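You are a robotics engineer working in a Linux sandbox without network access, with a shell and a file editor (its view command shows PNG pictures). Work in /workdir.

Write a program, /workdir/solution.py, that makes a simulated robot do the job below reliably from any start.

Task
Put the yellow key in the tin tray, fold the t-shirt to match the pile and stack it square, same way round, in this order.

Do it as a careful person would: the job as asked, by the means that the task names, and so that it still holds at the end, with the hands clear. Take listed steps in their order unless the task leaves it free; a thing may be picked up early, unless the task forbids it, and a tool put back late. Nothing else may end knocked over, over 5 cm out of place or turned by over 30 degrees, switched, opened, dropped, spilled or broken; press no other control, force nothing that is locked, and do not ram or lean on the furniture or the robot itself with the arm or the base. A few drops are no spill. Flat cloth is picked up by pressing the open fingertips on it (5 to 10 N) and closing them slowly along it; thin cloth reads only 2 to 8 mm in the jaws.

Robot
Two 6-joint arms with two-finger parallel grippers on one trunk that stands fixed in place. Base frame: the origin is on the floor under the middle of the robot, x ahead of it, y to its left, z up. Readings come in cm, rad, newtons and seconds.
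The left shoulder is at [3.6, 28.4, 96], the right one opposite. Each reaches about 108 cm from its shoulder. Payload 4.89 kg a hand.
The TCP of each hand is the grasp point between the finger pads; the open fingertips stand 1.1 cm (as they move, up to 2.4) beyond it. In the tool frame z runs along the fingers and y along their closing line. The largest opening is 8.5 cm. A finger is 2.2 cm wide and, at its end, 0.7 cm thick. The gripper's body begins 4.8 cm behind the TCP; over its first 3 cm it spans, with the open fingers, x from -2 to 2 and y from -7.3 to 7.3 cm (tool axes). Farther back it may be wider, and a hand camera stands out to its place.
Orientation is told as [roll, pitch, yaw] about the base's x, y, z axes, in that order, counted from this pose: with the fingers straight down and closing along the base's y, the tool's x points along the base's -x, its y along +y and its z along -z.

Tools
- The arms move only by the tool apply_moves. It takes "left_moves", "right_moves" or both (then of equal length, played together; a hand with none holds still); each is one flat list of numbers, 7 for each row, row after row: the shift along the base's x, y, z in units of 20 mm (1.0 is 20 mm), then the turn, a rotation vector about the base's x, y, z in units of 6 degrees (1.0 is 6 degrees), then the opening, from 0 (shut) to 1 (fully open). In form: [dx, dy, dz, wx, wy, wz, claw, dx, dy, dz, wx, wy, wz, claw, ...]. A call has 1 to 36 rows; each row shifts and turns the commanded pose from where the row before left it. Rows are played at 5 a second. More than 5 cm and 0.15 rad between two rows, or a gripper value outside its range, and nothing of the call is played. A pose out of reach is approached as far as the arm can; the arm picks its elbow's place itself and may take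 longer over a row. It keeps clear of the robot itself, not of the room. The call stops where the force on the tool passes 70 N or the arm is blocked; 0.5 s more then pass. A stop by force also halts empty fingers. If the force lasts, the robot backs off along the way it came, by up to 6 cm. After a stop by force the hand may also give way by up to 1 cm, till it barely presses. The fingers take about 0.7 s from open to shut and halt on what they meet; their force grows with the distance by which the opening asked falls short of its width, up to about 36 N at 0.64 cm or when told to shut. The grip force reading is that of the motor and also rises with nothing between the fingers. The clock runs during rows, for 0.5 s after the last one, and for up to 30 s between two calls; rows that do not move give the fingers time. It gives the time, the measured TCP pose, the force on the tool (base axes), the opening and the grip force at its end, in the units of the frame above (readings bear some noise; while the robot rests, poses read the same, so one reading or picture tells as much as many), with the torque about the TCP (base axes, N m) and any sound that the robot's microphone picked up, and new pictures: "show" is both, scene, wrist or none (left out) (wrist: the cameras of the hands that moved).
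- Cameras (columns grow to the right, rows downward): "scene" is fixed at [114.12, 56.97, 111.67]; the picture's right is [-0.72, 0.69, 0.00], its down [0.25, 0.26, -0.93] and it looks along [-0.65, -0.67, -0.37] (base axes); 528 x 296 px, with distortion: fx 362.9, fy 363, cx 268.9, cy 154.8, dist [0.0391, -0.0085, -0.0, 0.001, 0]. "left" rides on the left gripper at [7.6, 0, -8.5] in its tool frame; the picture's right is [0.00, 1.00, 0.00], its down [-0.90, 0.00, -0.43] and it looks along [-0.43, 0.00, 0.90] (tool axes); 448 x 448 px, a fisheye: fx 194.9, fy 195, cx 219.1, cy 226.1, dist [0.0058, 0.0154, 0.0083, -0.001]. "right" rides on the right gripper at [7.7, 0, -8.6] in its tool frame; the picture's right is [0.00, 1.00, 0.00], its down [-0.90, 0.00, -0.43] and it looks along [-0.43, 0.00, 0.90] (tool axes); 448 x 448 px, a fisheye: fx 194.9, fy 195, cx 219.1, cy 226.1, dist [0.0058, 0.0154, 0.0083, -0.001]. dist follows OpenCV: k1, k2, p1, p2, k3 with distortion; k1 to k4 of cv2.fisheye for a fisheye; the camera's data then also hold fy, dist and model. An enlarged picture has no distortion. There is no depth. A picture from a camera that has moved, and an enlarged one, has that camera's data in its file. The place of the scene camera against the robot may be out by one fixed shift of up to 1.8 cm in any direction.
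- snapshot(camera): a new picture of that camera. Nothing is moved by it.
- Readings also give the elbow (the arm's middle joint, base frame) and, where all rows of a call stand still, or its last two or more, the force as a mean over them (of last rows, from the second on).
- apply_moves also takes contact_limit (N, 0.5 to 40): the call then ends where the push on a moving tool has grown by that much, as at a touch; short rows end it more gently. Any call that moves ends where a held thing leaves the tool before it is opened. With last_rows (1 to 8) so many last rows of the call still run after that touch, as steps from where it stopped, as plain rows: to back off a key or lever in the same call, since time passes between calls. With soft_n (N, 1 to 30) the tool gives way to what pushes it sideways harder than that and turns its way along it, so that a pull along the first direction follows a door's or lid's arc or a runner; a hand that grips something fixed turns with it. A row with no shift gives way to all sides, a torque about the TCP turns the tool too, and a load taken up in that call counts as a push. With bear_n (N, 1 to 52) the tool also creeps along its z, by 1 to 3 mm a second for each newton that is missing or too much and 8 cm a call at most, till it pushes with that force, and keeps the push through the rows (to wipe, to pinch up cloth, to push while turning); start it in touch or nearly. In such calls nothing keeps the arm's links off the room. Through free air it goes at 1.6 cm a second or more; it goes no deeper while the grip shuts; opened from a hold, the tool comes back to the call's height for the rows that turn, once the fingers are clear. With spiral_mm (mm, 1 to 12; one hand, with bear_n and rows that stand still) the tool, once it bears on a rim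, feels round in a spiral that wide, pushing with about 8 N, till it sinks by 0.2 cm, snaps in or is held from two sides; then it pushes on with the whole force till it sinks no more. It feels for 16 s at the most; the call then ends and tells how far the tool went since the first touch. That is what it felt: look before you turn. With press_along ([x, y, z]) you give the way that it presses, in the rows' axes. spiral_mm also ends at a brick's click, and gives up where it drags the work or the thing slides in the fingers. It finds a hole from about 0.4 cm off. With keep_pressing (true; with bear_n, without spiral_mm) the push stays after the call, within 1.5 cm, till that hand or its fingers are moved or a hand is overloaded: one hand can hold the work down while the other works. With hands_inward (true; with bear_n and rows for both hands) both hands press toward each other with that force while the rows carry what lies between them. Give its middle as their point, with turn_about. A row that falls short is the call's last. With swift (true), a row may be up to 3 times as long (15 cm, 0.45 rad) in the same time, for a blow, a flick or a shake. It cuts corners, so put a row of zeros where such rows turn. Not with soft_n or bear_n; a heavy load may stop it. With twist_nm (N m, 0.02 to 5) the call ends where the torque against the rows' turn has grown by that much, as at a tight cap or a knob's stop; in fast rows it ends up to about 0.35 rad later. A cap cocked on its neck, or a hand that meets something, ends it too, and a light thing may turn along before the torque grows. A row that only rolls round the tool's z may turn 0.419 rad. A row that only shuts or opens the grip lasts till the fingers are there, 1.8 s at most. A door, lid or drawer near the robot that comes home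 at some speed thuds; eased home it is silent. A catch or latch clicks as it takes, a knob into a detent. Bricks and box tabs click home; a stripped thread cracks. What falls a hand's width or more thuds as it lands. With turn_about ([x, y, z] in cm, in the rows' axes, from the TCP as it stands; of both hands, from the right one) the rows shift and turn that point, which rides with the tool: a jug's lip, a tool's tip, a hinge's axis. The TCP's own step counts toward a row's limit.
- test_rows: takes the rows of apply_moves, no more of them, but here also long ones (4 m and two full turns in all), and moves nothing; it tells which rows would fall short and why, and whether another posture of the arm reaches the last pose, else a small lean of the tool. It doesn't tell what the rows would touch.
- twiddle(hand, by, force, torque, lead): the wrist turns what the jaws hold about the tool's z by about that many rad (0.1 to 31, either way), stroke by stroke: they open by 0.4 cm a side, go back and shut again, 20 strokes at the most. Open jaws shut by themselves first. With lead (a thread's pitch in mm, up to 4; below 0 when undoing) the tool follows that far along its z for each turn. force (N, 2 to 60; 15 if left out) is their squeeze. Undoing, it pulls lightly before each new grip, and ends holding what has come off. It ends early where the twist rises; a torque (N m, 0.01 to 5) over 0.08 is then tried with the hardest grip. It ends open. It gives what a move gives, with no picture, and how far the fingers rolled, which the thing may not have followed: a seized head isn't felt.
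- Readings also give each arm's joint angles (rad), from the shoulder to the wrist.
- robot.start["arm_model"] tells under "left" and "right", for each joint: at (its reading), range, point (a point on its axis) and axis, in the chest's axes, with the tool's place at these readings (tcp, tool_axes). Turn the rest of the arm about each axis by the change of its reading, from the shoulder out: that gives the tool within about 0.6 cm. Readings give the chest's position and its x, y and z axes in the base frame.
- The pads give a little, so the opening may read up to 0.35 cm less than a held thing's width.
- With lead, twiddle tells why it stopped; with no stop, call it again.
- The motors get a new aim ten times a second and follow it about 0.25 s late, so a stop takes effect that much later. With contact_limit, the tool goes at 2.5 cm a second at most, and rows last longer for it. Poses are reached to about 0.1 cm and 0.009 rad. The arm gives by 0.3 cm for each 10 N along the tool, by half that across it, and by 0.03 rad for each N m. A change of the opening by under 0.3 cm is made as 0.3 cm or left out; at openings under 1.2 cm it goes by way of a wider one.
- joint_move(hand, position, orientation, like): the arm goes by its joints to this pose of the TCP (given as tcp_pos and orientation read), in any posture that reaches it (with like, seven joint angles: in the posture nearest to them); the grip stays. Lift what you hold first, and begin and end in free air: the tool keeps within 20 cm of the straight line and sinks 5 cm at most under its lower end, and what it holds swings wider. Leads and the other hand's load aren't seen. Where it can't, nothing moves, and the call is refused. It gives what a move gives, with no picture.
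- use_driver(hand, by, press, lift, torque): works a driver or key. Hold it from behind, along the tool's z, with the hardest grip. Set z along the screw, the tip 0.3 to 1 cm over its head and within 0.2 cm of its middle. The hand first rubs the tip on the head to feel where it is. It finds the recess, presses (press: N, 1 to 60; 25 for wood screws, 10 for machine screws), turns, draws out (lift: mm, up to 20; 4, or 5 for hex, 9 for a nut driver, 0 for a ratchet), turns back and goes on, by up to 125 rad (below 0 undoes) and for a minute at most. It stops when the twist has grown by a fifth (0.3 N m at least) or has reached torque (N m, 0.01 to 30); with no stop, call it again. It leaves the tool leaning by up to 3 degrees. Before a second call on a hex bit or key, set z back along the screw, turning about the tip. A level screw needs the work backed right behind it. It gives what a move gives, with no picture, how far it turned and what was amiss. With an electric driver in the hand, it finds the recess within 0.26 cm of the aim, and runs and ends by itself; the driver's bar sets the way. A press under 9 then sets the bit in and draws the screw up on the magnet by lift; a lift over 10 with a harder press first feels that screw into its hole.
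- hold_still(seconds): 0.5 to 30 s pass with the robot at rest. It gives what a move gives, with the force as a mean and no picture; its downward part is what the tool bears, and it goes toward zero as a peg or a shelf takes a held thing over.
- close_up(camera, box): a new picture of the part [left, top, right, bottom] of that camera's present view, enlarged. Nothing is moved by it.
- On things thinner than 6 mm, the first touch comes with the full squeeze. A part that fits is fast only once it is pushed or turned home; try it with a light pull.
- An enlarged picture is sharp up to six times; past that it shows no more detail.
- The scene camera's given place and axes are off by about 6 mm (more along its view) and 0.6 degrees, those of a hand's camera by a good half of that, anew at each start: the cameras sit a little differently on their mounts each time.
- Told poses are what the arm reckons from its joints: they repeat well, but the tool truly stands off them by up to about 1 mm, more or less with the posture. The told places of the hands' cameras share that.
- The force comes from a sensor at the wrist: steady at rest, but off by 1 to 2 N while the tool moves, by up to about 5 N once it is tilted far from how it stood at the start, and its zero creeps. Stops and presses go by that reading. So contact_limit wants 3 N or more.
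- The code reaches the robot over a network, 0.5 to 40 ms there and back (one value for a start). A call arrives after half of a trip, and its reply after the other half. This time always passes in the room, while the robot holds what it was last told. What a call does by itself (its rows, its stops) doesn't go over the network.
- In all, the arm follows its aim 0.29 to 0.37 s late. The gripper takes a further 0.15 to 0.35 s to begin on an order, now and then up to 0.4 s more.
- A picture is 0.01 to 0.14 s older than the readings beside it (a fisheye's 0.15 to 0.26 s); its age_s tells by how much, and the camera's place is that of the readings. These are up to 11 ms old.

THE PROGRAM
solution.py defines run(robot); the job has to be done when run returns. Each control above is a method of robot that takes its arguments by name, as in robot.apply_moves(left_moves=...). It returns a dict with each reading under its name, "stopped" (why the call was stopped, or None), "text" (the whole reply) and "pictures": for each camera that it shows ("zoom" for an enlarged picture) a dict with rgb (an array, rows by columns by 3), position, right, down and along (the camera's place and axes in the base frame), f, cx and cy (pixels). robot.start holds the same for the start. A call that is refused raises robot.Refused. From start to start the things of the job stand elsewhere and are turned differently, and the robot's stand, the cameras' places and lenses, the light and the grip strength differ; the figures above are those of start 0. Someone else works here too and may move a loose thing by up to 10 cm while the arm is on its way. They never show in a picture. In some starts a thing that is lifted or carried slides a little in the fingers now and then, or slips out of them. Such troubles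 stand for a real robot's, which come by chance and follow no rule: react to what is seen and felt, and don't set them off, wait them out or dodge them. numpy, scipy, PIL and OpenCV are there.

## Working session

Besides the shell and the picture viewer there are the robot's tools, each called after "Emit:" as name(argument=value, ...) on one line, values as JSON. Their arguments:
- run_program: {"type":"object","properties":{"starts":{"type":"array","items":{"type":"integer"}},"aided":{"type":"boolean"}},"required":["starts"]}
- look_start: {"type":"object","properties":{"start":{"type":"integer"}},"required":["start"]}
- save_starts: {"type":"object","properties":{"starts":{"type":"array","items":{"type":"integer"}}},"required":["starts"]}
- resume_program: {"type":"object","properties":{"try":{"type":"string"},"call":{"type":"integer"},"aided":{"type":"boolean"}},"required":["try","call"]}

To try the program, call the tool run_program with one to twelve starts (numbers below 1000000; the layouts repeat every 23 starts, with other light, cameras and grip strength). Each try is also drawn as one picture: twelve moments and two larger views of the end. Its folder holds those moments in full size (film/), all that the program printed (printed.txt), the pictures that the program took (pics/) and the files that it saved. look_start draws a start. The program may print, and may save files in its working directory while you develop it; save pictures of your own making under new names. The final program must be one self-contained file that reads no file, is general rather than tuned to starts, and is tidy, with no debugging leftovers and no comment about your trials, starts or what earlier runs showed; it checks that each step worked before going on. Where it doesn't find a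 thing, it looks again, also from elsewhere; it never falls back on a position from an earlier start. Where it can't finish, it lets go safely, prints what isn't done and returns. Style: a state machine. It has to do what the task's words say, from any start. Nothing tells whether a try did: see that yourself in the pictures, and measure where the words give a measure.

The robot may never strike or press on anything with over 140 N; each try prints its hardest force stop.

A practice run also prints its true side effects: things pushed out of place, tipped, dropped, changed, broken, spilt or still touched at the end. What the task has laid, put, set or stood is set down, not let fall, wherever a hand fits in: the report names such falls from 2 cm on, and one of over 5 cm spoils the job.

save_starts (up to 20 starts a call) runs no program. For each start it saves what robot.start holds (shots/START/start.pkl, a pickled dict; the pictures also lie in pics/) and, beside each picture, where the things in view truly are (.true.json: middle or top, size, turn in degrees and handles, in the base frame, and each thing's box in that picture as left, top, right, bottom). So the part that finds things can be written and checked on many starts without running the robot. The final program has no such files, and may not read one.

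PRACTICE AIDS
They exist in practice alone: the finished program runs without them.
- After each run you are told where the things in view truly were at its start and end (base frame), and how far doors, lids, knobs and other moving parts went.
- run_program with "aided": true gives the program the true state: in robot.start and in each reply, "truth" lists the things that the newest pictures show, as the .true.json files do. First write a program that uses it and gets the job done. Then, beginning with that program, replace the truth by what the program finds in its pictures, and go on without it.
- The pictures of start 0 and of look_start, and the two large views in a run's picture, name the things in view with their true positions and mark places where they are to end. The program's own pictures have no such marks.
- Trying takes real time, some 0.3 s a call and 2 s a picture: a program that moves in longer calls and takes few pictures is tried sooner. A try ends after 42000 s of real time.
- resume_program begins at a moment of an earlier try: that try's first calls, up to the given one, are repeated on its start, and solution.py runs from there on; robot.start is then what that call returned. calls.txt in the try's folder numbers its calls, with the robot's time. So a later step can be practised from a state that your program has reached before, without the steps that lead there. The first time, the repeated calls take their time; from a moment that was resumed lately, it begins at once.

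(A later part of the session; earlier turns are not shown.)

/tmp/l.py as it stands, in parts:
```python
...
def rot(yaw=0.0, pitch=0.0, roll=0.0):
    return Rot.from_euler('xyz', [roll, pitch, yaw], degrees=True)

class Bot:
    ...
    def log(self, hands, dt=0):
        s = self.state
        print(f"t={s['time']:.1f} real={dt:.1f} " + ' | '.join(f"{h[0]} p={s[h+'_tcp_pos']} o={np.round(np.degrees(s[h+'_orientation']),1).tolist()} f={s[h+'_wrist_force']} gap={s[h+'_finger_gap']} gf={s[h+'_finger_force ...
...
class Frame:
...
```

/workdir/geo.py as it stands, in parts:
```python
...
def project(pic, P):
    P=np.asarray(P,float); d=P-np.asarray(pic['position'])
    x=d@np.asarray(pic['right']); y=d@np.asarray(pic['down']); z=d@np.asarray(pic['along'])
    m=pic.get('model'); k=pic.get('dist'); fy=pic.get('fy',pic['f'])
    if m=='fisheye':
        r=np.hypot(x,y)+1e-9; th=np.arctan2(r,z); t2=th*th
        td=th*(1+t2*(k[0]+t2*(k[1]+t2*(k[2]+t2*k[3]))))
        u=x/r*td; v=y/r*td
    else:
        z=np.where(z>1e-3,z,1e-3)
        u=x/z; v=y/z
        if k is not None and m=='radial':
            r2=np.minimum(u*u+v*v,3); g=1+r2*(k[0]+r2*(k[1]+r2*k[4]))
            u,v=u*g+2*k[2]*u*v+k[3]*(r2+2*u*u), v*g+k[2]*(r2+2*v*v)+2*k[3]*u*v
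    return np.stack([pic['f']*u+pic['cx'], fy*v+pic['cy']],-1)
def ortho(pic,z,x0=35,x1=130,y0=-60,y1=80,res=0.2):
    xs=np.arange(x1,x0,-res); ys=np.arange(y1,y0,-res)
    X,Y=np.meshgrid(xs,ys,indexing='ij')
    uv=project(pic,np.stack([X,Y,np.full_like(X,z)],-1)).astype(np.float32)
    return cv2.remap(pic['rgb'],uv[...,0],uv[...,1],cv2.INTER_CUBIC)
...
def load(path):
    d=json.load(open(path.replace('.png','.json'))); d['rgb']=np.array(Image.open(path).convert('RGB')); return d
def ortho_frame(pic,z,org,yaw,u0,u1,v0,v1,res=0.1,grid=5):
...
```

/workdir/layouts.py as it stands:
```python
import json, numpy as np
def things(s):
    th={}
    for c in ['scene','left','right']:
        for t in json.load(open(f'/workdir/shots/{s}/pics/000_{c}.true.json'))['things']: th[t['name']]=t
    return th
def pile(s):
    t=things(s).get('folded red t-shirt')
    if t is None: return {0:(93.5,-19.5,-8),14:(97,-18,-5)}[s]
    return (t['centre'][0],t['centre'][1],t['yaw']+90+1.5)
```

```bash
cd /workdir; cat > dev/fitcol.py <<'E'
import json,re,numpy as np
from scipy.spatial.transform import Rotation as Rot
from scipy.optimize import least_squares
BASE={'left':np.array([6.,42.,96]),'right':np.array([6.,-42.,96])}
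def links(h,p,R,q):
    sg=1 if h=='left' else -1
    z=R.apply([0,0,-1]); x=R.apply([-1,0,0]); y=R.apply([0,1,0]); W=np.array(p)-24.2*z
    d=W-BASE[h]; r=np.hypot(d[0],d[1]); a=np.arctan2(d[1],d[0])+sg*np.arcsin(13.4/r)
    f=np.array([np.cos(a),np.sin(a),0]); n=np.array([-f[1],f[0],0])
    a5=np.cross(z,n); a5/=np.linalg.norm(a5)
    w2=W-10*a5; w1=w2+sg*12.7*n
    s=(w2-BASE[h])@f; t=w2[2]-96; L=min(np.hypot(s,t),81.69)
    al=np.arctan2(t,s)+np.arccos((42.5**2+L*L-39.2**2)/(2*42.5*L))
    E=BASE[h]+42.5*(np.cos(al)*f+[0,0,np.sin(al)])-sg*0.7*n
    return [(p-1*z,p-8*z,q[0]),(p-8*z,W,q[1]),(p+q[7]*x-8.5*z,p+q[7]*x-q[8]*z,q[2]),(W+q[9]*z,W-q[10]*z,q[3]),(W,w2-q[11]*a5,q[4]),(w2,w1,q[5]),(w1,E,q[6])]
def segd(a,b,c,d):
    t=np.linspace(0,1,13)[:,None]; P=a+(b-a)*t; e=d-c
    s=np.clip((P-c)@e/(e@e+1e-9),0,1)[:,None]
    return np.linalg.norm(P-c-s*e,axis=1).min()
def clear(pL,RL,pR,RR,q,who=False):
    A=links('left',pL,RL,q); B=links('right',pR,RR,q)
    D=np.array([[segd(a[0],a[1],b[0],b[1])-a[2]-b[2] for b in B] for a in A])
    return (D.min(),np.unravel_index(D.argmin(),D.shape)) if who else D.min()
if __name__=='__main__':
    d=json.load(open('runs/009_start22/probes.json')); S=[]; OK=[]
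    for e in d:
        RL=Rot.from_rotvec(e['RL']); RR=Rot.from_rotvec(e['RR']); pL=np.array(e['pL']); pts=np.array(e['pts'])
        if 'left hand' in e['t']: continue
        m=re.search(r'row (\d+): the arm would meet the other arm; short by ([\d.]+)',e['t'])
        if m and int(m[1])>2:
            k=int(m[1])-2; S.append((pL,RL,pts[k]+(pts[k-1]-pts[k])*min(1,float(m[2])),RR))
        elif 'every' in e['t']: OK.append((pL,RL,pts,RR))
    q0=np.array([4,4.5,3,4.5,4.5,4.5,5,7.6,10,4,2,2.])
    f=lambda q:np.r_[[clear(*s,q) for s in S],0.1*(q-q0)]
    r=least_squares(f,q0,loss='soft_l1',max_nfev=12); print(len(S),r.x.round(2)); e=f(r.x)[:len(S)]
    print(np.percentile(e,[0,2,10,50,90,98,100]).round(2))
    import collections
    w=collections.defaultdict(list)
    for s in S:
        c,k=clear(*s,r.x,True); w[tuple(int(i) for i in k)].append(round(float(c),1))
    for k in w: print(k,len(w[k]),np.percentile(w[k],[0,50,100]))
    print('ok set min clearance',np.percentile([min(clear(pL,RL,p,RR,r.x) for p in pts[::2]) for pL,RL,pts,RR in OK],[0,2,10,50]).round(2))
E
time python3 dev/fitcol.py
```

```text
175 [2.28 3.9  0.37 3.76 4.04 4.23 5.59 9.53 8.45 4.27 3.2  2.98]
[-1.89 -0.74 -0.41 -0.09  0.82  1.78 17.49]
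(0, 2) 3 [-0.6  0.   0.6]
(1, 4) 104 [-0.8 -0.1  1.8]
(1, 1) 6 [-1.9  0.   0.3]
(1, 5) 38 [-0.5 -0.1  2.5]
(1, 3) 6 [-0.1  0.3  0.5]
(4, 4) 7 [-0.3 -0.2  0.1]
(3, 4) 4 [-0.4 -0.2  0.2]
(3, 6) 2 [-1.6  -1.55 -1.5 ]
(4, 6) 1 [17.5 17.5 17.5]
(6, 4) 1 [0.9 0.9 0.9]
(4, 3) 2 [0.2  0.35 0.5 ]
(1, 2) 1 [-0. -0. -0.]
ok set min clearance [-9.15 -1.6   0.06  2.71]
real	0m21.048s
user	0m21.077s
sys	0m0.064s
```

```bash
cd /workdir; cat > dev/plan1.py <<'E'
import sys; sys.path.insert(0,'/workdir'); sys.path.insert(0,'/tmp'); sys.path.insert(0,'/workdir/dev')
from l import *
from layouts import *
B3={'left':np.array([6.,42.,96]),'right':np.array([6.,-42.,96])}
def arm(h,tip,R):
    sg=1 if h=='left' else -1
    z=R.apply([0,0,-1]); x=R.apply([-1,0,0]); p=tip-2.35*z; W=p-24.2*z
    d=W-B3[h]; a=np.arctan2(d[:,1],d[:,0])+sg*np.arcsin(13.4/np.hypot(d[:,0],d[:,1]))
    f=np.stack([np.cos(a),np.sin(a),0*a],1); n=np.stack([-f[:,1],f[:,0],0*a],1)
    a5=np.cross(z,n); a5/=np.linalg.norm(a5,axis=1)[:,None]
    w2=W-10*a5; w1=w2+sg*12.7*n
    s=((w2-B3[h])*f).sum(1); t=w2[:,2]-96; L=np.hypot(s,t); Lc=np.minimum(L,81.6)
    al=np.arctan2(t,s)+np.arccos((42.5**2+Lc*Lc-39.2**2)/(85*Lc))
    E=B3[h]+42.5*(np.cos(al)[:,None]*f+np.sin(al)[:,None]*[0,0,1])
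    P=[];r=[]
    for a_,b_,rad,k in [(p-8*z,W-3.2*z,3.95,6),(p+9*x-8.5*z,p+9*x-8.5*z,1.2,1),(W,w2-3*a5,4.1,4),(w2,w1,4.3,4),(w1,E,5.4,9)]:
        for t in np.linspace(0,1,k): P.append(a_+(b_-a_)*t); r.append(rad)
    return 81.7-L,np.stack(P,1),np.array(r)
g=np.array([(a,b) for a in range(-40,61,5) for b in range(-50,51,5)],float)
def solve(tips,Rs,yaw,need=0.6,gap=1.2):
    C={}
    for h in tips:
        T=rot(yaw)*Rot.from_rotvec(np.radians(np.c_[g[:,1],-g[:,0],0*g[:,0]]))*rot(-yaw); R=T*Rs[h]
        m,P,r=arm(h,tips[h],R); cost=(g**2).sum(1)+1e4*np.maximum(0,need-m)
        k=np.argsort(cost)[:70]; C[h]=(cost[k],P[k],r,R[k],g[k],m[k])
    A,B=C['left'],C['right']
    a=A[1].reshape(-1,3);b=B[1].reshape(-1,3)
    D=np.sqrt(np.maximum(0,(a*a).sum(1)[:,None]+(b*b).sum(1)-2*a@b.T)).reshape(70,-1,70,len(B[2]))-A[2][None,:,None,None]-B[2]
    D=D.min((1,3)); c=A[0][:,None]+B[0]+3e3*np.maximum(0,gap-D)
    i,j=np.unravel_index(c.argmin(),c.shape)
    return f'L{A[4][i].astype(int).tolist()} R{B[4][j].astype(int).tolist()}'+(f' m{A[5][i]:.0f},{B[5][j]:.0f}' if min(A[5][i],B[5][j])<need-0.2 else '')+(f' c{D[i,j]:.0f}' if D[i,j]<gap-0.5 else '')
def grip(yaw,phi,beta,gam):
    # phi: direction of the cloth from the held edge, 0 = down, +90 = left
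    return rot(yaw)*rot(0,0,phi)*rot(0,-beta)*rot(0,0,gam)
if __name__=='__main__':
    bl,br=35,0
    for x0,y0,yaw in [(48,20,0),(52,20,10),(52,20,20),(62,24,-10),(62,18,20),(57,26,15),(52,32,0)]:
        K=Frame([x0,y0],yaw)
        print('pick',x0,y0,yaw,[solve({'left':K.P(2.5,-10,z),'right':K.P(19.5,-10,z)},{'left':grip(yaw,ph,bl,ga),'right':grip(yaw,ph,br,ga)},yaw) for z,ph,ga in [(0.3,90,-65),(12,45,-30),(27,0,0)]])
    for s in [0,1,3,5,7,12,13,14,16,17,18,20,21]:
        px,py,ps={0:(91.4,-22.3,-2),14:(93.5,-16.5,17)}.get(s,pile(s)); G=Frame([px,py],ps)
        print(s,np.round([px,py,ps]),[solve({'left':G.P(-9.7,v,z),'right':G.P(7.3,v,z)},{'left':grip(ps,ph,bl,ga),'right':grip(ps,ph,br,ga)},ps) for v,z,ph,ga in [(8,28,0,0),(-12,26,0,0),(1,14,-30,10),(9,5.7,-90,55)]])
E
time python3 dev/plan1.py
```

```text
pick 48 20 0 ['L[0, 0] R[0, 0]', 'L[0, 0] R[0, 0]', 'L[0, 0] R[0, 0]']
pick 52 20 10 ['L[0, 0] R[0, 0]', 'L[0, 0] R[0, 0]', 'L[0, 0] R[5, 0]']
pick 52 20 20 ['L[0, 0] R[0, 0]', 'L[0, 0] R[0, 0]', 'L[0, 0] R[10, 0]']
pick 62 24 -10 ['L[0, 0] R[0, 0]', 'L[0, 0] R[0, 0]', 'L[0, 0] R[5, 10]']
pick 62 18 20 ['L[0, 0] R[5, 5]', 'L[0, 0] R[10, 0]', 'L[0, 0] R[20, 10]']
pick 57 26 15 ['L[0, 0] R[0, 0]', 'L[0, 0] R[5, 5]', 'L[0, 0] R[20, 10]']
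pick 52 32 0 ['L[0, 0] R[0, 0]', 'L[0, 0] R[0, 0]', 'L[0, 0] R[10, 10]']
0 [ 91. -22.  -2.] ['L[0, 0] R[20, 15]', 'L[15, -25] R[15, 0]', 'L[0, 0] R[15, 10]', 'L[0, 0] R[20, 25]']
1 [ 85. -18.   8.] ['L[0, 0] R[10, 10]', 'L[10, -15] R[10, 0]', 'L[0, 0] R[5, 0]', 'L[0, -5] R[10, 5]']
3 [ 83.  -8. -12.] ['L[0, 0] R[15, 10]', 'L[0, 0] R[0, 0]', 'L[0, 0] R[10, 10]', 'L[0, 0] R[25, 25]']
5 [ 90. -11. -14.] ['L[0, 0] R[25, 15]', 'L[0, 0] R[5, 5]', 'L[0, 0] R[20, 15]', 'L[0, 0] R[25, 40]']
7 [ 82. -17.   6.] ['L[0, 0] R[10, 0]', 'L[5, -5] R[0, 0]', 'L[0, 0] R[0, 0]', 'L[0, 0] R[5, 10]']
12 [ 87. -17.   8.] ['L[0, 0] R[15, 5]', 'L[5, -20] R[10, 0]', 'L[0, 0] R[10, 0]', 'L[5, -5] R[15, 10]']
13 [ 92. -32. -10.] ['L[0, -5] R[20, 5]', 'L[15, -50] R[10, 0] m-1,1', 'L[0, 0] R[15, 0]', 'L[0, -5] R[20, 20]']
14 [ 94. -16.  17.] ['L[0, -5] R[25, 20]', 'L[0, -50] R[25, -15] m0,1', 'L[5, 0] R[20, 5]', 'L[5, -5] R[20, 25]']
16 [ 80. -28.  12.] ['L[0, 0] R[0, 5]', 'L[0, -45] R[0, 0]', 'L[0, 0] R[0, 0]', 'L[0, 0] R[0, 0]']
17 [ 94. -28.   4.] ['L[10, -5] R[25, 5]', 'L[10, -50] R[20, 0] m-4,1', 'L[5, 0] R[20, 0]', 'L[0, -10] R[20, 20]']
18 [ 90. -31.  -2.] ['L[0, 0] R[15, 5]', 'L[10, -50] R[10, 0] m-1,1', 'L[0, 0] R[10, 0]', 'L[5, -5] R[15, 10]']
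20 [ 88. -25. -26.] ['L[0, 0] R[10, 15]', 'L[0, 0] R[0, 0]', 'L[0, 0] R[10, 10]', 'L[0, 0] R[20, 25]']
21 [ 91. -22.   8.] ['L[5, 0] R[20, 0]', 'L[5, -50] R[20, 0]', 'L[0, 0] R[15, 0]', 'L[5, -5] R[15, 15]']
real	0m3.028s
user	0m5.383s
sys	0m0.395s
```

```bash
cd /workdir; ls runs/007_start3/pics; python3 - <<'E'
from geo import *
import glob
out=[]
for s in [0,3,5,9,13,18]:
    d=glob.glob(f'runs/00[78]_start{s}')[-1]
    L=sorted(glob.glob(d+'/pics/*_left.png')); R=sorted(glob.glob(d+'/pics/*_right.png'))
    out.append(np.vstack([ortho(load(L[-2]),74,40,125,-20,75,0.35),ortho(load(R[-2]),78,60,115,-50,4.4,0.2),ortho(load(R[-1]),75,42,85,-40,14.4,0.2)]))
Image.fromarray(np.hstack(out)).save('view/o.png')
E
```

```text
000_left.json
000_left.png
000_right.json
000_right.png
000_scene.json
000_scene.png
001_left.json
001_left.png
001_right.json
001_right.png
001_scene.json
001_scene.png
002_left.json
002_left.png
002_right.json
002_right.png
```

View /workdir/view/o.png

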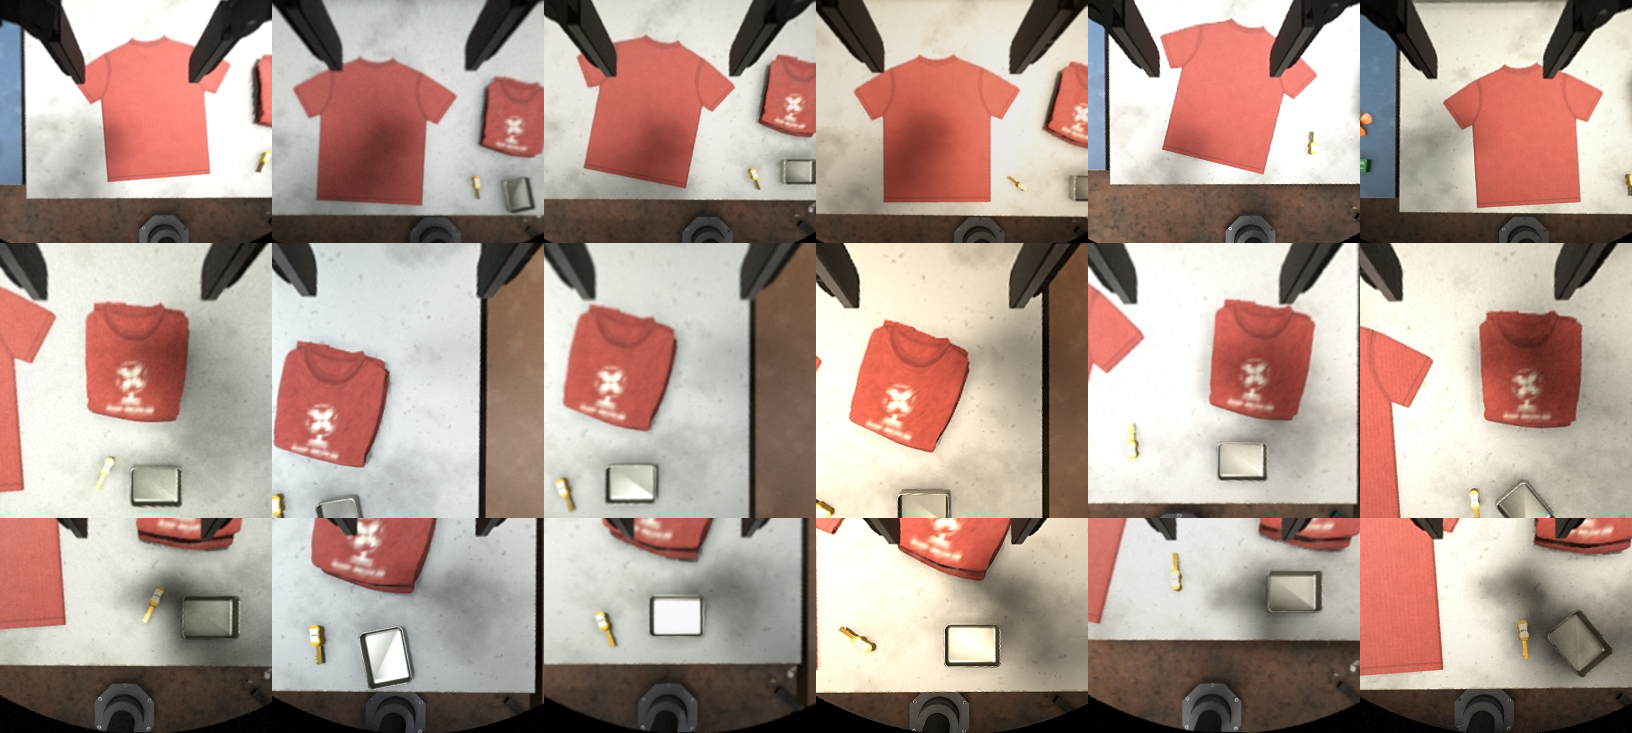

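```bash
cd /workdir; cat runs/007_start3/calls.txt | cut -c1-200; python3 - <<'E'
from geo import *
from layouts import *
import glob
print([t for t in json.load(open('shots/3/pics/000_right.true.json'))['things'] if 'fold' in t['name'] or 'tray' in t['name'] or 'key' in t['name']])
out=[]
for s,(x,y,a) in {0:(91.4,-22.3,-2),1:(84.7,-17.7,10),4:(86.2,-23.1,-17),10:(85.2,-21.7,0),21:(90.8,-22.3,10)}.items():
    d=glob.glob(f'runs/00[78]_start{s}')[-1]
    R=sorted(glob.glob(d+'/pics/*_right.png'))
    out.append(ortho_frame(load(R[-2]),77.8,[x,y],a,-16,16,-15,15,0.09))
Image.fromarray(np.hstack(out)).save('view/o.png')
E
```

```text
1 3.0 s apply_moves
2 4.8 s apply_moves
[{'name': 'yellow key', 'centre': [59.6, 4.9, 74.9], 'size': [2.0, 7.8, 1.7], 'yaw': 97.0, 'tilt': 3, 'foot_top_z': [73.9, 75.9], 'box': [283, 187, 296, 226]}, {'name': 'key tray', 'top': [57.4, -8.5, 74.4], 'size': [10.4, 7.9], 'yaw': 11.0}, {'name': 'tin tray', 'centre': [57.4, -8.5, 75.1], 'size': [11.0, 8.5, 2.2], 'yaw': 11.0, 'tilt': 0, 'foot_top_z': [74.0, 76.2], 'box': [191, 161, 248, 227]}, {'name': 'folded red t-shirt', 'centre': [83.1, -6.4, 77.1], 'size': [21.5, 24.4, 2.1], 'yaw': -100.0, 'tilt': 0, 'foot_top_z': [76.1, 78.1], 'box': [180, 261, 280, 330]}, {'name': 'folded red t-shirt', 'centre': [82.7, -7.8, 75.0], 'size': [21.5, 24.4, 2.1], 'yaw': -103.0, 'tilt': 0, 'foot_top_z': [73.8, 76.2], 'box': [179, 251, 277, 313]}]
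```

View /workdir/view/o.png

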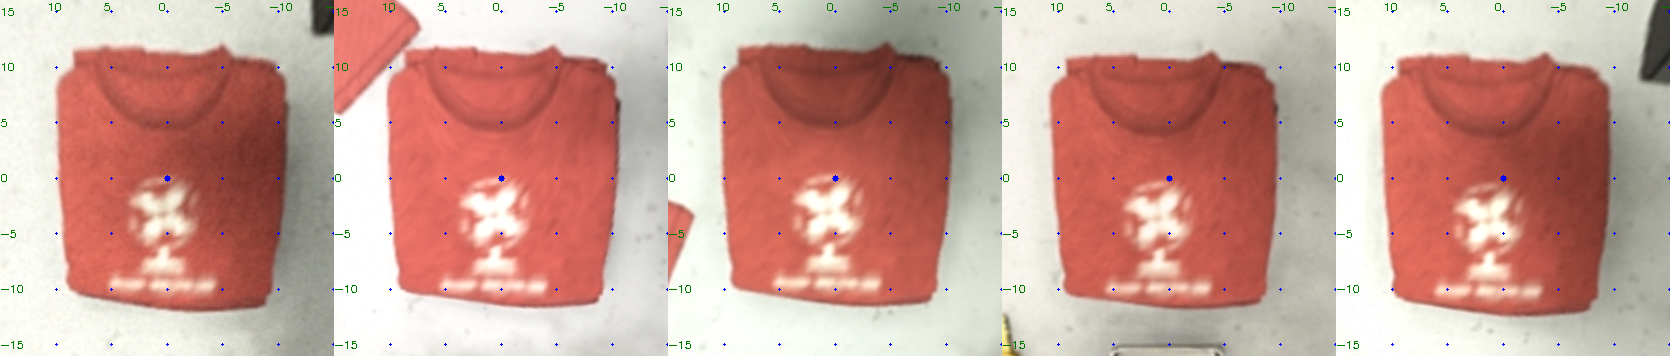

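```bash
mkdir -p /workdir/src; cd /workdir; cat > src/a_head.py <<'E'
"""Put the yellow key in the tin tray, then fold the t-shirt and stack it on the pile.

The shirt lies face down with its hem toward the robot. One hand folds in each side, both hands
fold the hem up to the collar, and both turn the packet over sideways, like a page, onto the pile.
Lengths are in cm, angles in degrees and forces in N.
"""
from dataclasses import dataclass

import cv2
import numpy as np
from scipy import ndimage
from scipy.optimize import least_squares
from scipy.spatial.transform import Rotation as Rot

HANDS = ('left', 'right')
UP = np.array([0.0, 0.0, 1.0])


class Trouble(Exception):
    """A step did not work."""


def rot(yaw=0.0, pitch=0.0, roll=0.0):
    """From fingers down: roll points them to the left, pitch points them ahead."""
    return Rot.from_euler('xyz', [roll, -pitch, yaw], degrees=True)


@dataclass
class Frame:
    """A level frame: u ahead, v to the left, w up."""
    origin: np.ndarray
    yaw: float = 0.0

    def along(self, u, v, w=0.0):
        c, s = np.cos(np.radians(self.yaw)), np.sin(np.radians(self.yaw))
        return np.stack(np.broadcast_arrays(u * c - v * s, u * s + v * c, w), -1)

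    def at(self, u, v, w=0.0):
        return self.origin + self.along(u, v, w)

    def local(self, point):
        return rot(-self.yaw).apply(point - self.origin)

    def moved(self, u=0.0, v=0.0, w=0.0, turn=0.0):
        return Frame(self.at(u, v, w), self.yaw + turn)

E
cat > src/b_see.py <<'E'

# ---------------------------------------------------------------- seeing

# Left half of a t-shirt's outline, from the middle of the hem to the middle of the neck.
HALF_OUTLINE = np.array([(0, 0), (0, 18.2), (29.5, 18.2), (28, 22), (38.4, 27.6), (45.3, 15.3),
                         (50, 5.8), (48.7, 3.2), (48.3, 0)])
NECK = 48.3


def outline_points():
    points = [a + (b - a) * t for a, b in zip(HALF_OUTLINE, HALF_OUTLINE[1:])
              for t in np.linspace(0, 1, int(np.linalg.norm(b - a)) + 1, endpoint=False)]
    return np.vstack([points, np.multiply(points, [1, -1])])


OUTLINE = outline_points()


def disc(radius):
    return cv2.getStructuringElement(cv2.MORPH_ELLIPSE, (2 * radius + 1, 2 * radius + 1))


def morph(mask, operation, radius):
    return cv2.morphologyEx(mask.astype(np.uint8), operation, disc(max(1, round(radius)))) > 0


class View:
    """A hand camera's picture, redrawn as seen from straight above a frame's plane."""

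    def __init__(self, picture, frame, us, vs, cell=0.2):
        self.frame, self.cell = frame, cell
        self.u, self.v = np.meshgrid(np.arange(*us, cell), np.arange(*vs, cell), indexing='ij')
        ray = frame.at(self.u, self.v) - picture['position']
        x, y, z = (ray @ picture[axis] for axis in ('right', 'down', 'along'))
        off_axis = np.hypot(x, y) + 1e-9
        angle = np.arctan2(off_axis, z)
        bent = angle * np.polyval([*picture['dist'][::-1], 1], angle ** 2) / off_axis
        column = (picture['f'] * x * bent + picture['cx']).astype(np.float32)
        row = (picture['fy'] * y * bent + picture['cy']).astype(np.float32)
        rgb = cv2.GaussianBlur(picture['rgb'].astype(np.float32), (0, 0), 0.6)
        rgb = cv2.remap(rgb, column, row, cv2.INTER_LINEAR) / self.white(picture['rgb'])
        r, g, b = np.moveaxis(rgb + 0.01, -1, 0)
        self.grey = (r + g + b) / 3
        self.dark = r < 0.27
        self.red = (r - g > 0.25 * r) & (r - g > 1.6 * (g - b)) & ~self.dark
        self.yellow = (g - b > 0.2 * g) & (g - b > 1.1 * (r - g)) & (r > 0.95 * g) & ~self.dark
        self.pale = (np.ptp(rgb, axis=-1) < 0.2 * self.grey) & (self.grey > 0.4)

    @staticmethod
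    def white(rgb):
        """The colour that the white table top has in this picture."""
        pixels = rgb[::3, ::3].reshape(-1, 3).astype(float)
        low = pixels.min(1)
        return np.median(pixels[low > 0.8 * np.percentile(low, 97)], axis=0)

    def uv(self, mask):
        return np.c_[self.u[mask], self.v[mask]]

    def index(self, uv):
        return ((uv - [self.u[0, 0], self.v[0, 0]]) / self.cell).T

    def blobs(self, mask, smallest, largest=np.inf):
        """Connected parts of a mask with an area between those bounds, the largest first."""
        count, labels, stats, _ = cv2.connectedComponentsWithStats(mask.astype(np.uint8))
        areas = stats[:, cv2.CC_STAT_AREA] * self.cell ** 2
        return [labels == k for k in np.argsort(-areas) if k and smallest <= areas[k] <= largest]

    def cloth(self, smallest=150):
        """Pieces of red cloth, their prints filled in."""
        solid = morph(ndimage.binary_fill_holes(self.red), cv2.MORPH_OPEN, 0.3 / self.cell)
        return self.blobs(solid, smallest)

    def cloth_at(self, u, v):
        """The piece of cloth that lies nearest to a point."""
        pieces = self.cloth()
        if not pieces:
            raise Trouble('no cloth is in view')
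        return min(pieces, key=lambda piece: np.linalg.norm(self.uv(piece) - [u, v], axis=1).min())

    def box(self, mask):
        """The tightest rectangle: a frame in its middle along its length, its length and width."""
        (u, v), (a, b), turn = cv2.minAreaRect(self.uv(mask).astype(np.float32))
        turn = (turn + (90 if a < b else 0) + 90) % 180 - 90
        return self.frame.moved(u, v, turn=turn), max(a, b), min(a, b)

    def sides(self, mask, u):
        """Right and left edge of a mask at each u."""
        rows = np.clip(np.round((np.atleast_1d(u) - self.u[0, 0]) / self.cell).astype(int), 0, len(mask) - 1)
        return self.spans(mask[rows], self.v[0])

    def ends(self, mask, v):
        """Near and far edge of a mask at each v."""
        columns = np.round((np.atleast_1d(v) - self.v[0, 0]) / self.cell).astype(int)
        return self.spans(mask.T[columns], self.u[:, 0])

    def spans(self, lines, places):
        if not lines.any(1).all():
            raise Trouble('the cloth is not where it should be')
        return places[lines.argmax(1)] - self.cell / 2, places[::-1][lines[:, ::-1].argmax(1)] + self.cell / 2


def table_view(picture, height):
    return View(picture, Frame(np.array([0, 0, height])), (36, 128), (-58, 84), 0.3)


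def table_height(pictures):
    """The level at which both hand cameras see the flat cloth in the same place."""
    def agreement(height):
        a, b = (View(pictures[h], Frame(np.array([0, 0, height])), (45, 115), (-10, 70), 0.7) for h in HANDS)
        return (a.red & b.red).sum() / (1 + ((a.red | b.red) & ~a.dark & ~b.dark).sum())
    rough = max(np.arange(60.0, 90.0, 2.0), key=agreement)
    return max(rough + np.arange(-1.5, 1.6, 0.3), key=agreement)


def table_top(view):
    """Mask of the table top, with all that lies on it."""
    parts = view.blobs(morph(view.pale, cv2.MORPH_OPEN, 0.5 / view.cell), 250)
    if not parts:
        raise Trouble('the table is not in view')
    hull = cv2.convexHull(np.argwhere(parts[0])[:, ::-1].astype(np.int32))
    return cv2.fillConvexPoly(np.zeros(view.red.shape, np.uint8), hull, 1) > 0


def fit_outline(views, model, guess):
    """Lay points of the shirt's outline on the edges of the cloth: the frame and the share that fits."""
    frame = views[0].frame
    rim = np.zeros(views[0].red.shape, bool)
    for view in views:
        cloth = ndimage.binary_fill_holes(view.red)
        rim |= morph(cloth, cv2.MORPH_GRADIENT, 1) & ~morph(view.dark, cv2.MORPH_DILATE, 0.5 / view.cell)
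    distance = ndimage.distance_transform_edt(~rim) * views[0].cell
    distance = ndimage.gaussian_filter(distance, 1.0)
    middle = model.mean(0)

    def placed(q):
        return frame.moved(q[0], q[1], turn=q[2]).moved(*-middle)

    def misses(q):
        uv = frame.local(placed(q).at(*model.T))[:, :2]
        return ndimage.map_coordinates(distance, views[0].index(uv), order=1, mode='nearest')

    q = np.array([*frame.local(guess.at(*middle))[:2], guess.yaw - frame.yaw])
    for slack in (2.0, 0.4):
        q = q + least_squares(lambda step: misses(q + step - 1), np.ones(3), loss='cauchy', f_scale=slack,
                              diff_step=0.03, max_nfev=25).x - 1
    return placed(q), np.mean(misses(q) < 0.6)


def find_shirt(picture, height):
    """The flat shirt's frame, in the middle of its hem, or None."""
    view = table_view(picture, height + 0.2)
    view.red &= table_top(view)
    for piece in view.cloth(900)[:1]:
        middle = view.frame.at(*view.uv(piece).mean(0))
        fits = [fit_outline([view], OUTLINE, Frame(middle, yaw).moved(-25.5)) for yaw in (-25, 0, 25)]
        frame, share = max(fits, key=lambda fit: fit[1])
        if share > 0.6:
            return frame
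    return None


def rectangle(view, mask):
    """A folded piece near the middle of a view: a frame in its middle, its length and its width."""
    uv = view.uv(mask)
    us = np.linspace(*np.percentile(uv[:, 0], [17, 80]), 15)
    right, left = view.sides(mask, us)
    slope, offset = np.polyfit(us, (right + left) / 2, 1)
    frame = view.frame.moved(0, offset, turn=np.degrees(np.arctan(slope)))
    u = frame.local(view.frame.at(*uv.T))[:, 0]
    near, far = np.percentile(u, [0.3, 99.7])
    return frame.moved((near + far) / 2), far - near, np.percentile(left - right, 80)


def find_pile(picture, height):
    """A rough frame in the middle of the pile's top, or None."""
    view = table_view(picture, height)
    view.red &= table_top(view)
    for piece in view.cloth(300):
        frame, length, width = view.box(piece)
        if length < 34 and piece.sum() * view.cell ** 2 > 0.75 * length * width:
            return Frame(frame.origin, (frame.yaw + 45) % 90 - 45)
    return None


def find_key(view):
    """A frame in the middle of the key, with u from its head to its blade, and its length; or None."""
    for blob in view.blobs(morph(view.yellow, cv2.MORPH_CLOSE, 1.0 / view.cell), 3, 40):
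        uv = view.uv(blob)
        axis = np.linalg.svd(uv - uv.mean(0), full_matrices=False)[2][0]
        frame = view.frame.moved(*uv.mean(0), turn=np.degrees(np.arctan2(axis[1], axis[0])))
        u, v, _ = frame.local(view.frame.at(*uv.T)).T
        first, last = u.min(), u.max()
        if 5.5 < last - first < 11 and np.ptp(v) < 4:
            return frame.moved((first + last) / 2, turn=0 if first + last > 0 else 180), last - first
    return None


def find_tray(view):
    """A frame in the middle of the tray's rim, along its length, or None."""
    shade = ndimage.gaussian_filter(np.log(view.grey + 0.1), 0.12 / view.cell)
    edges = np.hypot(*np.gradient(shade)) / view.cell > 0.35
    edges &= ~morph(view.red, cv2.MORPH_DILATE, 0.8 / view.cell)
    solid = ndimage.binary_fill_holes(morph(edges, cv2.MORPH_CLOSE, 0.3 / view.cell))
    best = None
    for blob in view.blobs(morph(solid, cv2.MORPH_OPEN, 2.2 / view.cell), 60, 190):
        frame, length, width = view.box(blob)
        fill = blob.sum() * view.cell ** 2 / (length * width)
        if 1.1 < length / width < 1.6 and fill > 0.85 and not view.red[blob].any() and view.dark[blob].mean() < 0.6:
            if best is None or fill > best[0]:
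                best = (fill, frame)
    return best and best[1]

E
cat > dev/t_see.py <<'E'
import sys,glob,time,re; sys.path.insert(0,'/workdir')
exec(open('/workdir/src/a_head.py').read()+open('/workdir/src/b_see.py').read())
from geo import load
from layouts import things
for s in [0,1,2,3,4,5,6,7,8,9,10,11,13,14,16,17,18,20,21]:
    d=glob.glob(f'runs/00[78]_start{s}'); d=sorted(d)[-1]; T=things(s); t0=time.time()
    P={h:load(f'{d}/pics/001_{h}.png') for h in HANDS}; Q=load(f'{d}/pics/002_right.png')
    H=table_height(P); F=find_shirt(P['left'],74); t1=time.time()-t0
    c=np.array(T['red t-shirt']['own_corners']); hem=(c[0]+c[1])/2; nk=np.array(T['red t-shirt']['neck'])
    o=f'{s} H{H:.1f} '+('shirt %s %s'%(F.local(hem)[:2].round(1),(F.local(nk)[:2]-[48.3,0]).round(1)) if F else 'NOSHIRT')
    v=table_view(P['left'],74); top=table_top(v); o+=' edge %.1f'%v.ends(top,hem[1]-10)[0][0]
    G=find_pile(P['right'],77.3)
    if G:
        for _ in range(2):
            v=View(P['right'],G,(-19,19),(-18,18)); G,l,w=rectangle(v,v.cloth_at(0,0))
        o+=f' pile {G.origin[:2].round(1)} {G.yaw:.0f} {l:.1f}x{w:.1f}'
    else: o+=' NOPILE'
    for pic in (P['right'],Q):
        k=find_key(View(pic,Frame(np.array([0,0,75.])),(42,95),(-42,22),0.15)); K=T['yellow key']
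        o+=' key %s %.0f %.1f'%(k[0].local(np.array(K['centre']))[:2].round(1),(k[0].yaw-K['yaw']-90+180)%360-180,k[1]) if k else ' NOKEY'
        t=find_tray(View(pic,Frame(np.array([0,0,76.])),(42,95),(-42,22),0.15)); K=T['tin tray']
        o+=' tray %s %.0f'%(t.local(np.array(K['centre']))[:2].round(1),(t.yaw-K['yaw']+90)%180-90) if t else ' NOTRAY'
    print(o,'%.1fs'%t1)
E
python3 dev/t_see.py
```

```text
0 H74.3 shirt [-0.2  0.6] [-0.2  0.5] edge 55.6 pile [ 91.4 -22.8] -3 23.4x20.8 NOKEY NOTRAY NOKEY NOTRAY 0.5s
1 H74.8 shirt [0.2 0.2] [0.2 0.4] edge 49.0 NOPILE key [-0.   0.7] 3 8.0 tray [ 0.2 -0.8] 0 NOKEY tray [0.3 0.1] 0 0.3s
2 H75.7 shirt [-0.1  0.6] [0.  0.8] edge 43.9 pile [ 81.1 -15.5] -12 22.4x21.0 key [0.2 0.2] -1 8.2 tray [-0.3 -0.3] 0 key [-0.3 -0.2] 179 8.4 tray [0.1 0. ] 0 0.4s
3 H74.8 shirt [-0.3  0.4] [-0.2  0.4] edge 49.0 pile [82.9 -6.9] -12 22.8x21.8 key [0.1 0.1] -4 7.8 tray [1.3 0.4] -1 key [0.2 0.2] -4 8.0 NOTRAY 0.4s
4 H74.6 shirt [-0.2  0.1] [-0.2  0. ] edge 39.4 pile [ 86.5 -23.3] -18 23.2x21.0 key [-0.5 -0.7] -4 7.4 NOTRAY key [-0.  -0.2] -2 8.2 NOTRAY 0.4s
5 H74.0 shirt [-0.2  0.5] [-0.1  0.5] edge 55.0 pile [ 90.3 -10.3] -14 22.4x21.0 key [ 0.9 -1. ] -3 7.5 tray [-0.8 -1.2] 0 key [-0.3  0.6] 177 7.8 tray [ 0.1 -0.2] 0 0.4s
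6 H74.9 shirt [-0.1  0.4] [-0.   0.8] edge 49.3 pile [ 87.1 -18.4] -3 23.2x21.0 NOKEY tray [-0.4 -0.5] 0 NOKEY tray [-0.2  0.3] 0 0.3s
7 H74.0 shirt [ 0.3 -0.3] [ 0.4 -0.2] edge 49.3 pile [ 82.  -17.1] 5 22.6x20.8 key [ 0.4 -0.5] -178 8.0 tray [ 0.  -0.8] 0 NOKEY tray [0.  0.3] -2 0.4s
8 H74.0 shirt [0.6 0.2] [ 0.6 -0.3] edge 54.7 pile [ 88.8 -10. ] -17 22.4x21.0 key [ 0.6 -0.5] -3 8.0 tray [-0.7 -0.1] 0 key [ 0.5 -0.8] -5 7.7 tray [-0.4  0.4] 0 0.4s
9 H75.7 shirt [-0.5  0.4] [-0.4  0.8] edge 49.3 pile [ 86.6 -13.9] -19 22.8x21.4 key [-0.3  0.1] 4 7.9 tray [-0.  -0.5] 0 key [ 0.  -0.3] 3 8.2 tray [0.3 0.4] 0 0.4s
10 H74.0 shirt [ 0.7 -0.8] [ 0.8 -0.5] edge 51.7 pile [ 85.  -21.4] 1 22.8x20.6 key [0.1 0.2] -178 7.6 tray [ 0.5 -0.3] 0 NOKEY tray [0.7 0.1] 0 0.4s
11 H74.0 shirt [ 0.1 -0.2] [0.2 0.2] edge 49.6 pile [ 84.6 -18.3] -21 22.8x21.0 key [ 0.3 -0.3] 2 7.7 tray [-0.3  0.2] 0 NOKEY tray [ 0.4 -0.6] -2 0.4s
13 H73.4 shirt [-0.5 -0.3] [-0.4 -0.4] edge 60.4 pile [ 91.8 -30.2] -8 22.8x20.2 key [ 0.7 -0.6] -177 7.2 NOTRAY key [0.  0.4] 3 7.4 NOTRAY 0.4s
14 H74.3 shirt [-0.3  0.2] [-0.2  0.3] edge 59.8 pile [ 93.6 -17.1] 17 23.2x20.6 key [-0.3  0.9] 177 7.7 NOTRAY key [0.  0.2] 178 8.1 tray [-0.2 -0. ] 0 0.4s
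16 H74.0 shirt [0.7 0.1] [ 0.7 -0.4] edge 43.9 pile [ 80.3 -27.6] 15 22.5x20.2 key [ 0.3 -0.9] -3 7.8 tray [ 0.3 -1.2] 0 key [ 0.  -0.4] -3 7.9 tray [ 0.5 -0. ] 0 0.4s
17 H74.3 shirt [ 0.4 -0.2] [ 0.5 -0. ] edge 49.0 pile [ 93.2 -27.5] 7 23.5x20.6 NOKEY tray [-0.1 -0.2] 0 key [0.1 0.2] -0 8.2 tray [-0.1  0. ] 0 0.4s
18 H74.3 shirt [-0.   0.3] [0.1 0.6] edge 49.6 pile [ 90.  -29.9] -0 23.2x20.6 NOKEY tray [-0.7  0.6] 1 key [0.5 0.1] -1 7.9 tray [-0.4  0.3] 2 0.4s
20 H74.0 shirt [0.1 0.7] [0.1 0.6] edge 54.7 pile [ 87.1 -25. ] -25 22.8x20.6 key [0.3 0.1] 2 7.9 tray [-0.1 -0. ] 0 NOKEY tray [0.  0.3] 0 0.4s
21 H75.4 shirt [-0.   0.1] [0.  0.3] edge 49.0 pile [ 90.2 -21.8] 11 23.2x20.6 key [-0.   0.6] -176 7.8 tray [ 0.7 -0.3] 0 key [ 0.3 -0.6] 3 7.7 NOTRAY 0.4s
```

```bash
cd /workdir; cat > /tmp/v.py <<'E'
import sys,glob; sys.path.insert(0,'/workdir')
exec(open('/workdir/src/a_head.py').read()+open('/workdir/src/b_see.py').read())
from geo import load, ortho_frame
from layouts import things
from PIL import Image
rows=[[],[],[],[]]
for s in [0,1,3,4,6,7,10,13,14,21]:
    d=sorted(glob.glob(f'runs/00[78]_start{s}'))[-1]; T=things(s); Q=load(f'{d}/pics/002_right.png')
    K=T['yellow key']; F=Frame(np.array([*K['centre'][:2],75.]),K['yaw']+90)
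    v=View(Q,F,(-6,6),(-4,4),0.05); rows[0].append(ortho_frame(Q,75,F.origin,F.yaw,-6,6,-4,4,0.05,0)[:240,:160]); rows[1].append((np.dstack([v.yellow,v.yellow,v.red])*255).astype(np.uint8)[::-1,::-1][:240,:160])
    K=T['tin tray']; F=Frame(np.array([*K['centre'][:2],76.]),K['yaw'])
    v=View(Q,F,(-10,10),(-8,8),0.1); rows[2].append(ortho_frame(Q,76,F.origin,F.yaw,-10,10,-8,8,0.1,0)[:200,:160])
    shade = ndimage.gaussian_filter(np.log(v.grey + 0.1), 0.12 / v.cell); e=np.hypot(*np.gradient(shade)) / v.cell
    rows[3].append(np.dstack([np.clip(e*250,0,255)]*3).astype(np.uint8)[::-1,::-1][:200,:160])
Image.fromarray(np.vstack([np.hstack(r) for r in rows])).save('view/o.png')
E
python3 /tmp/v.py
```

```text
(no output)
```

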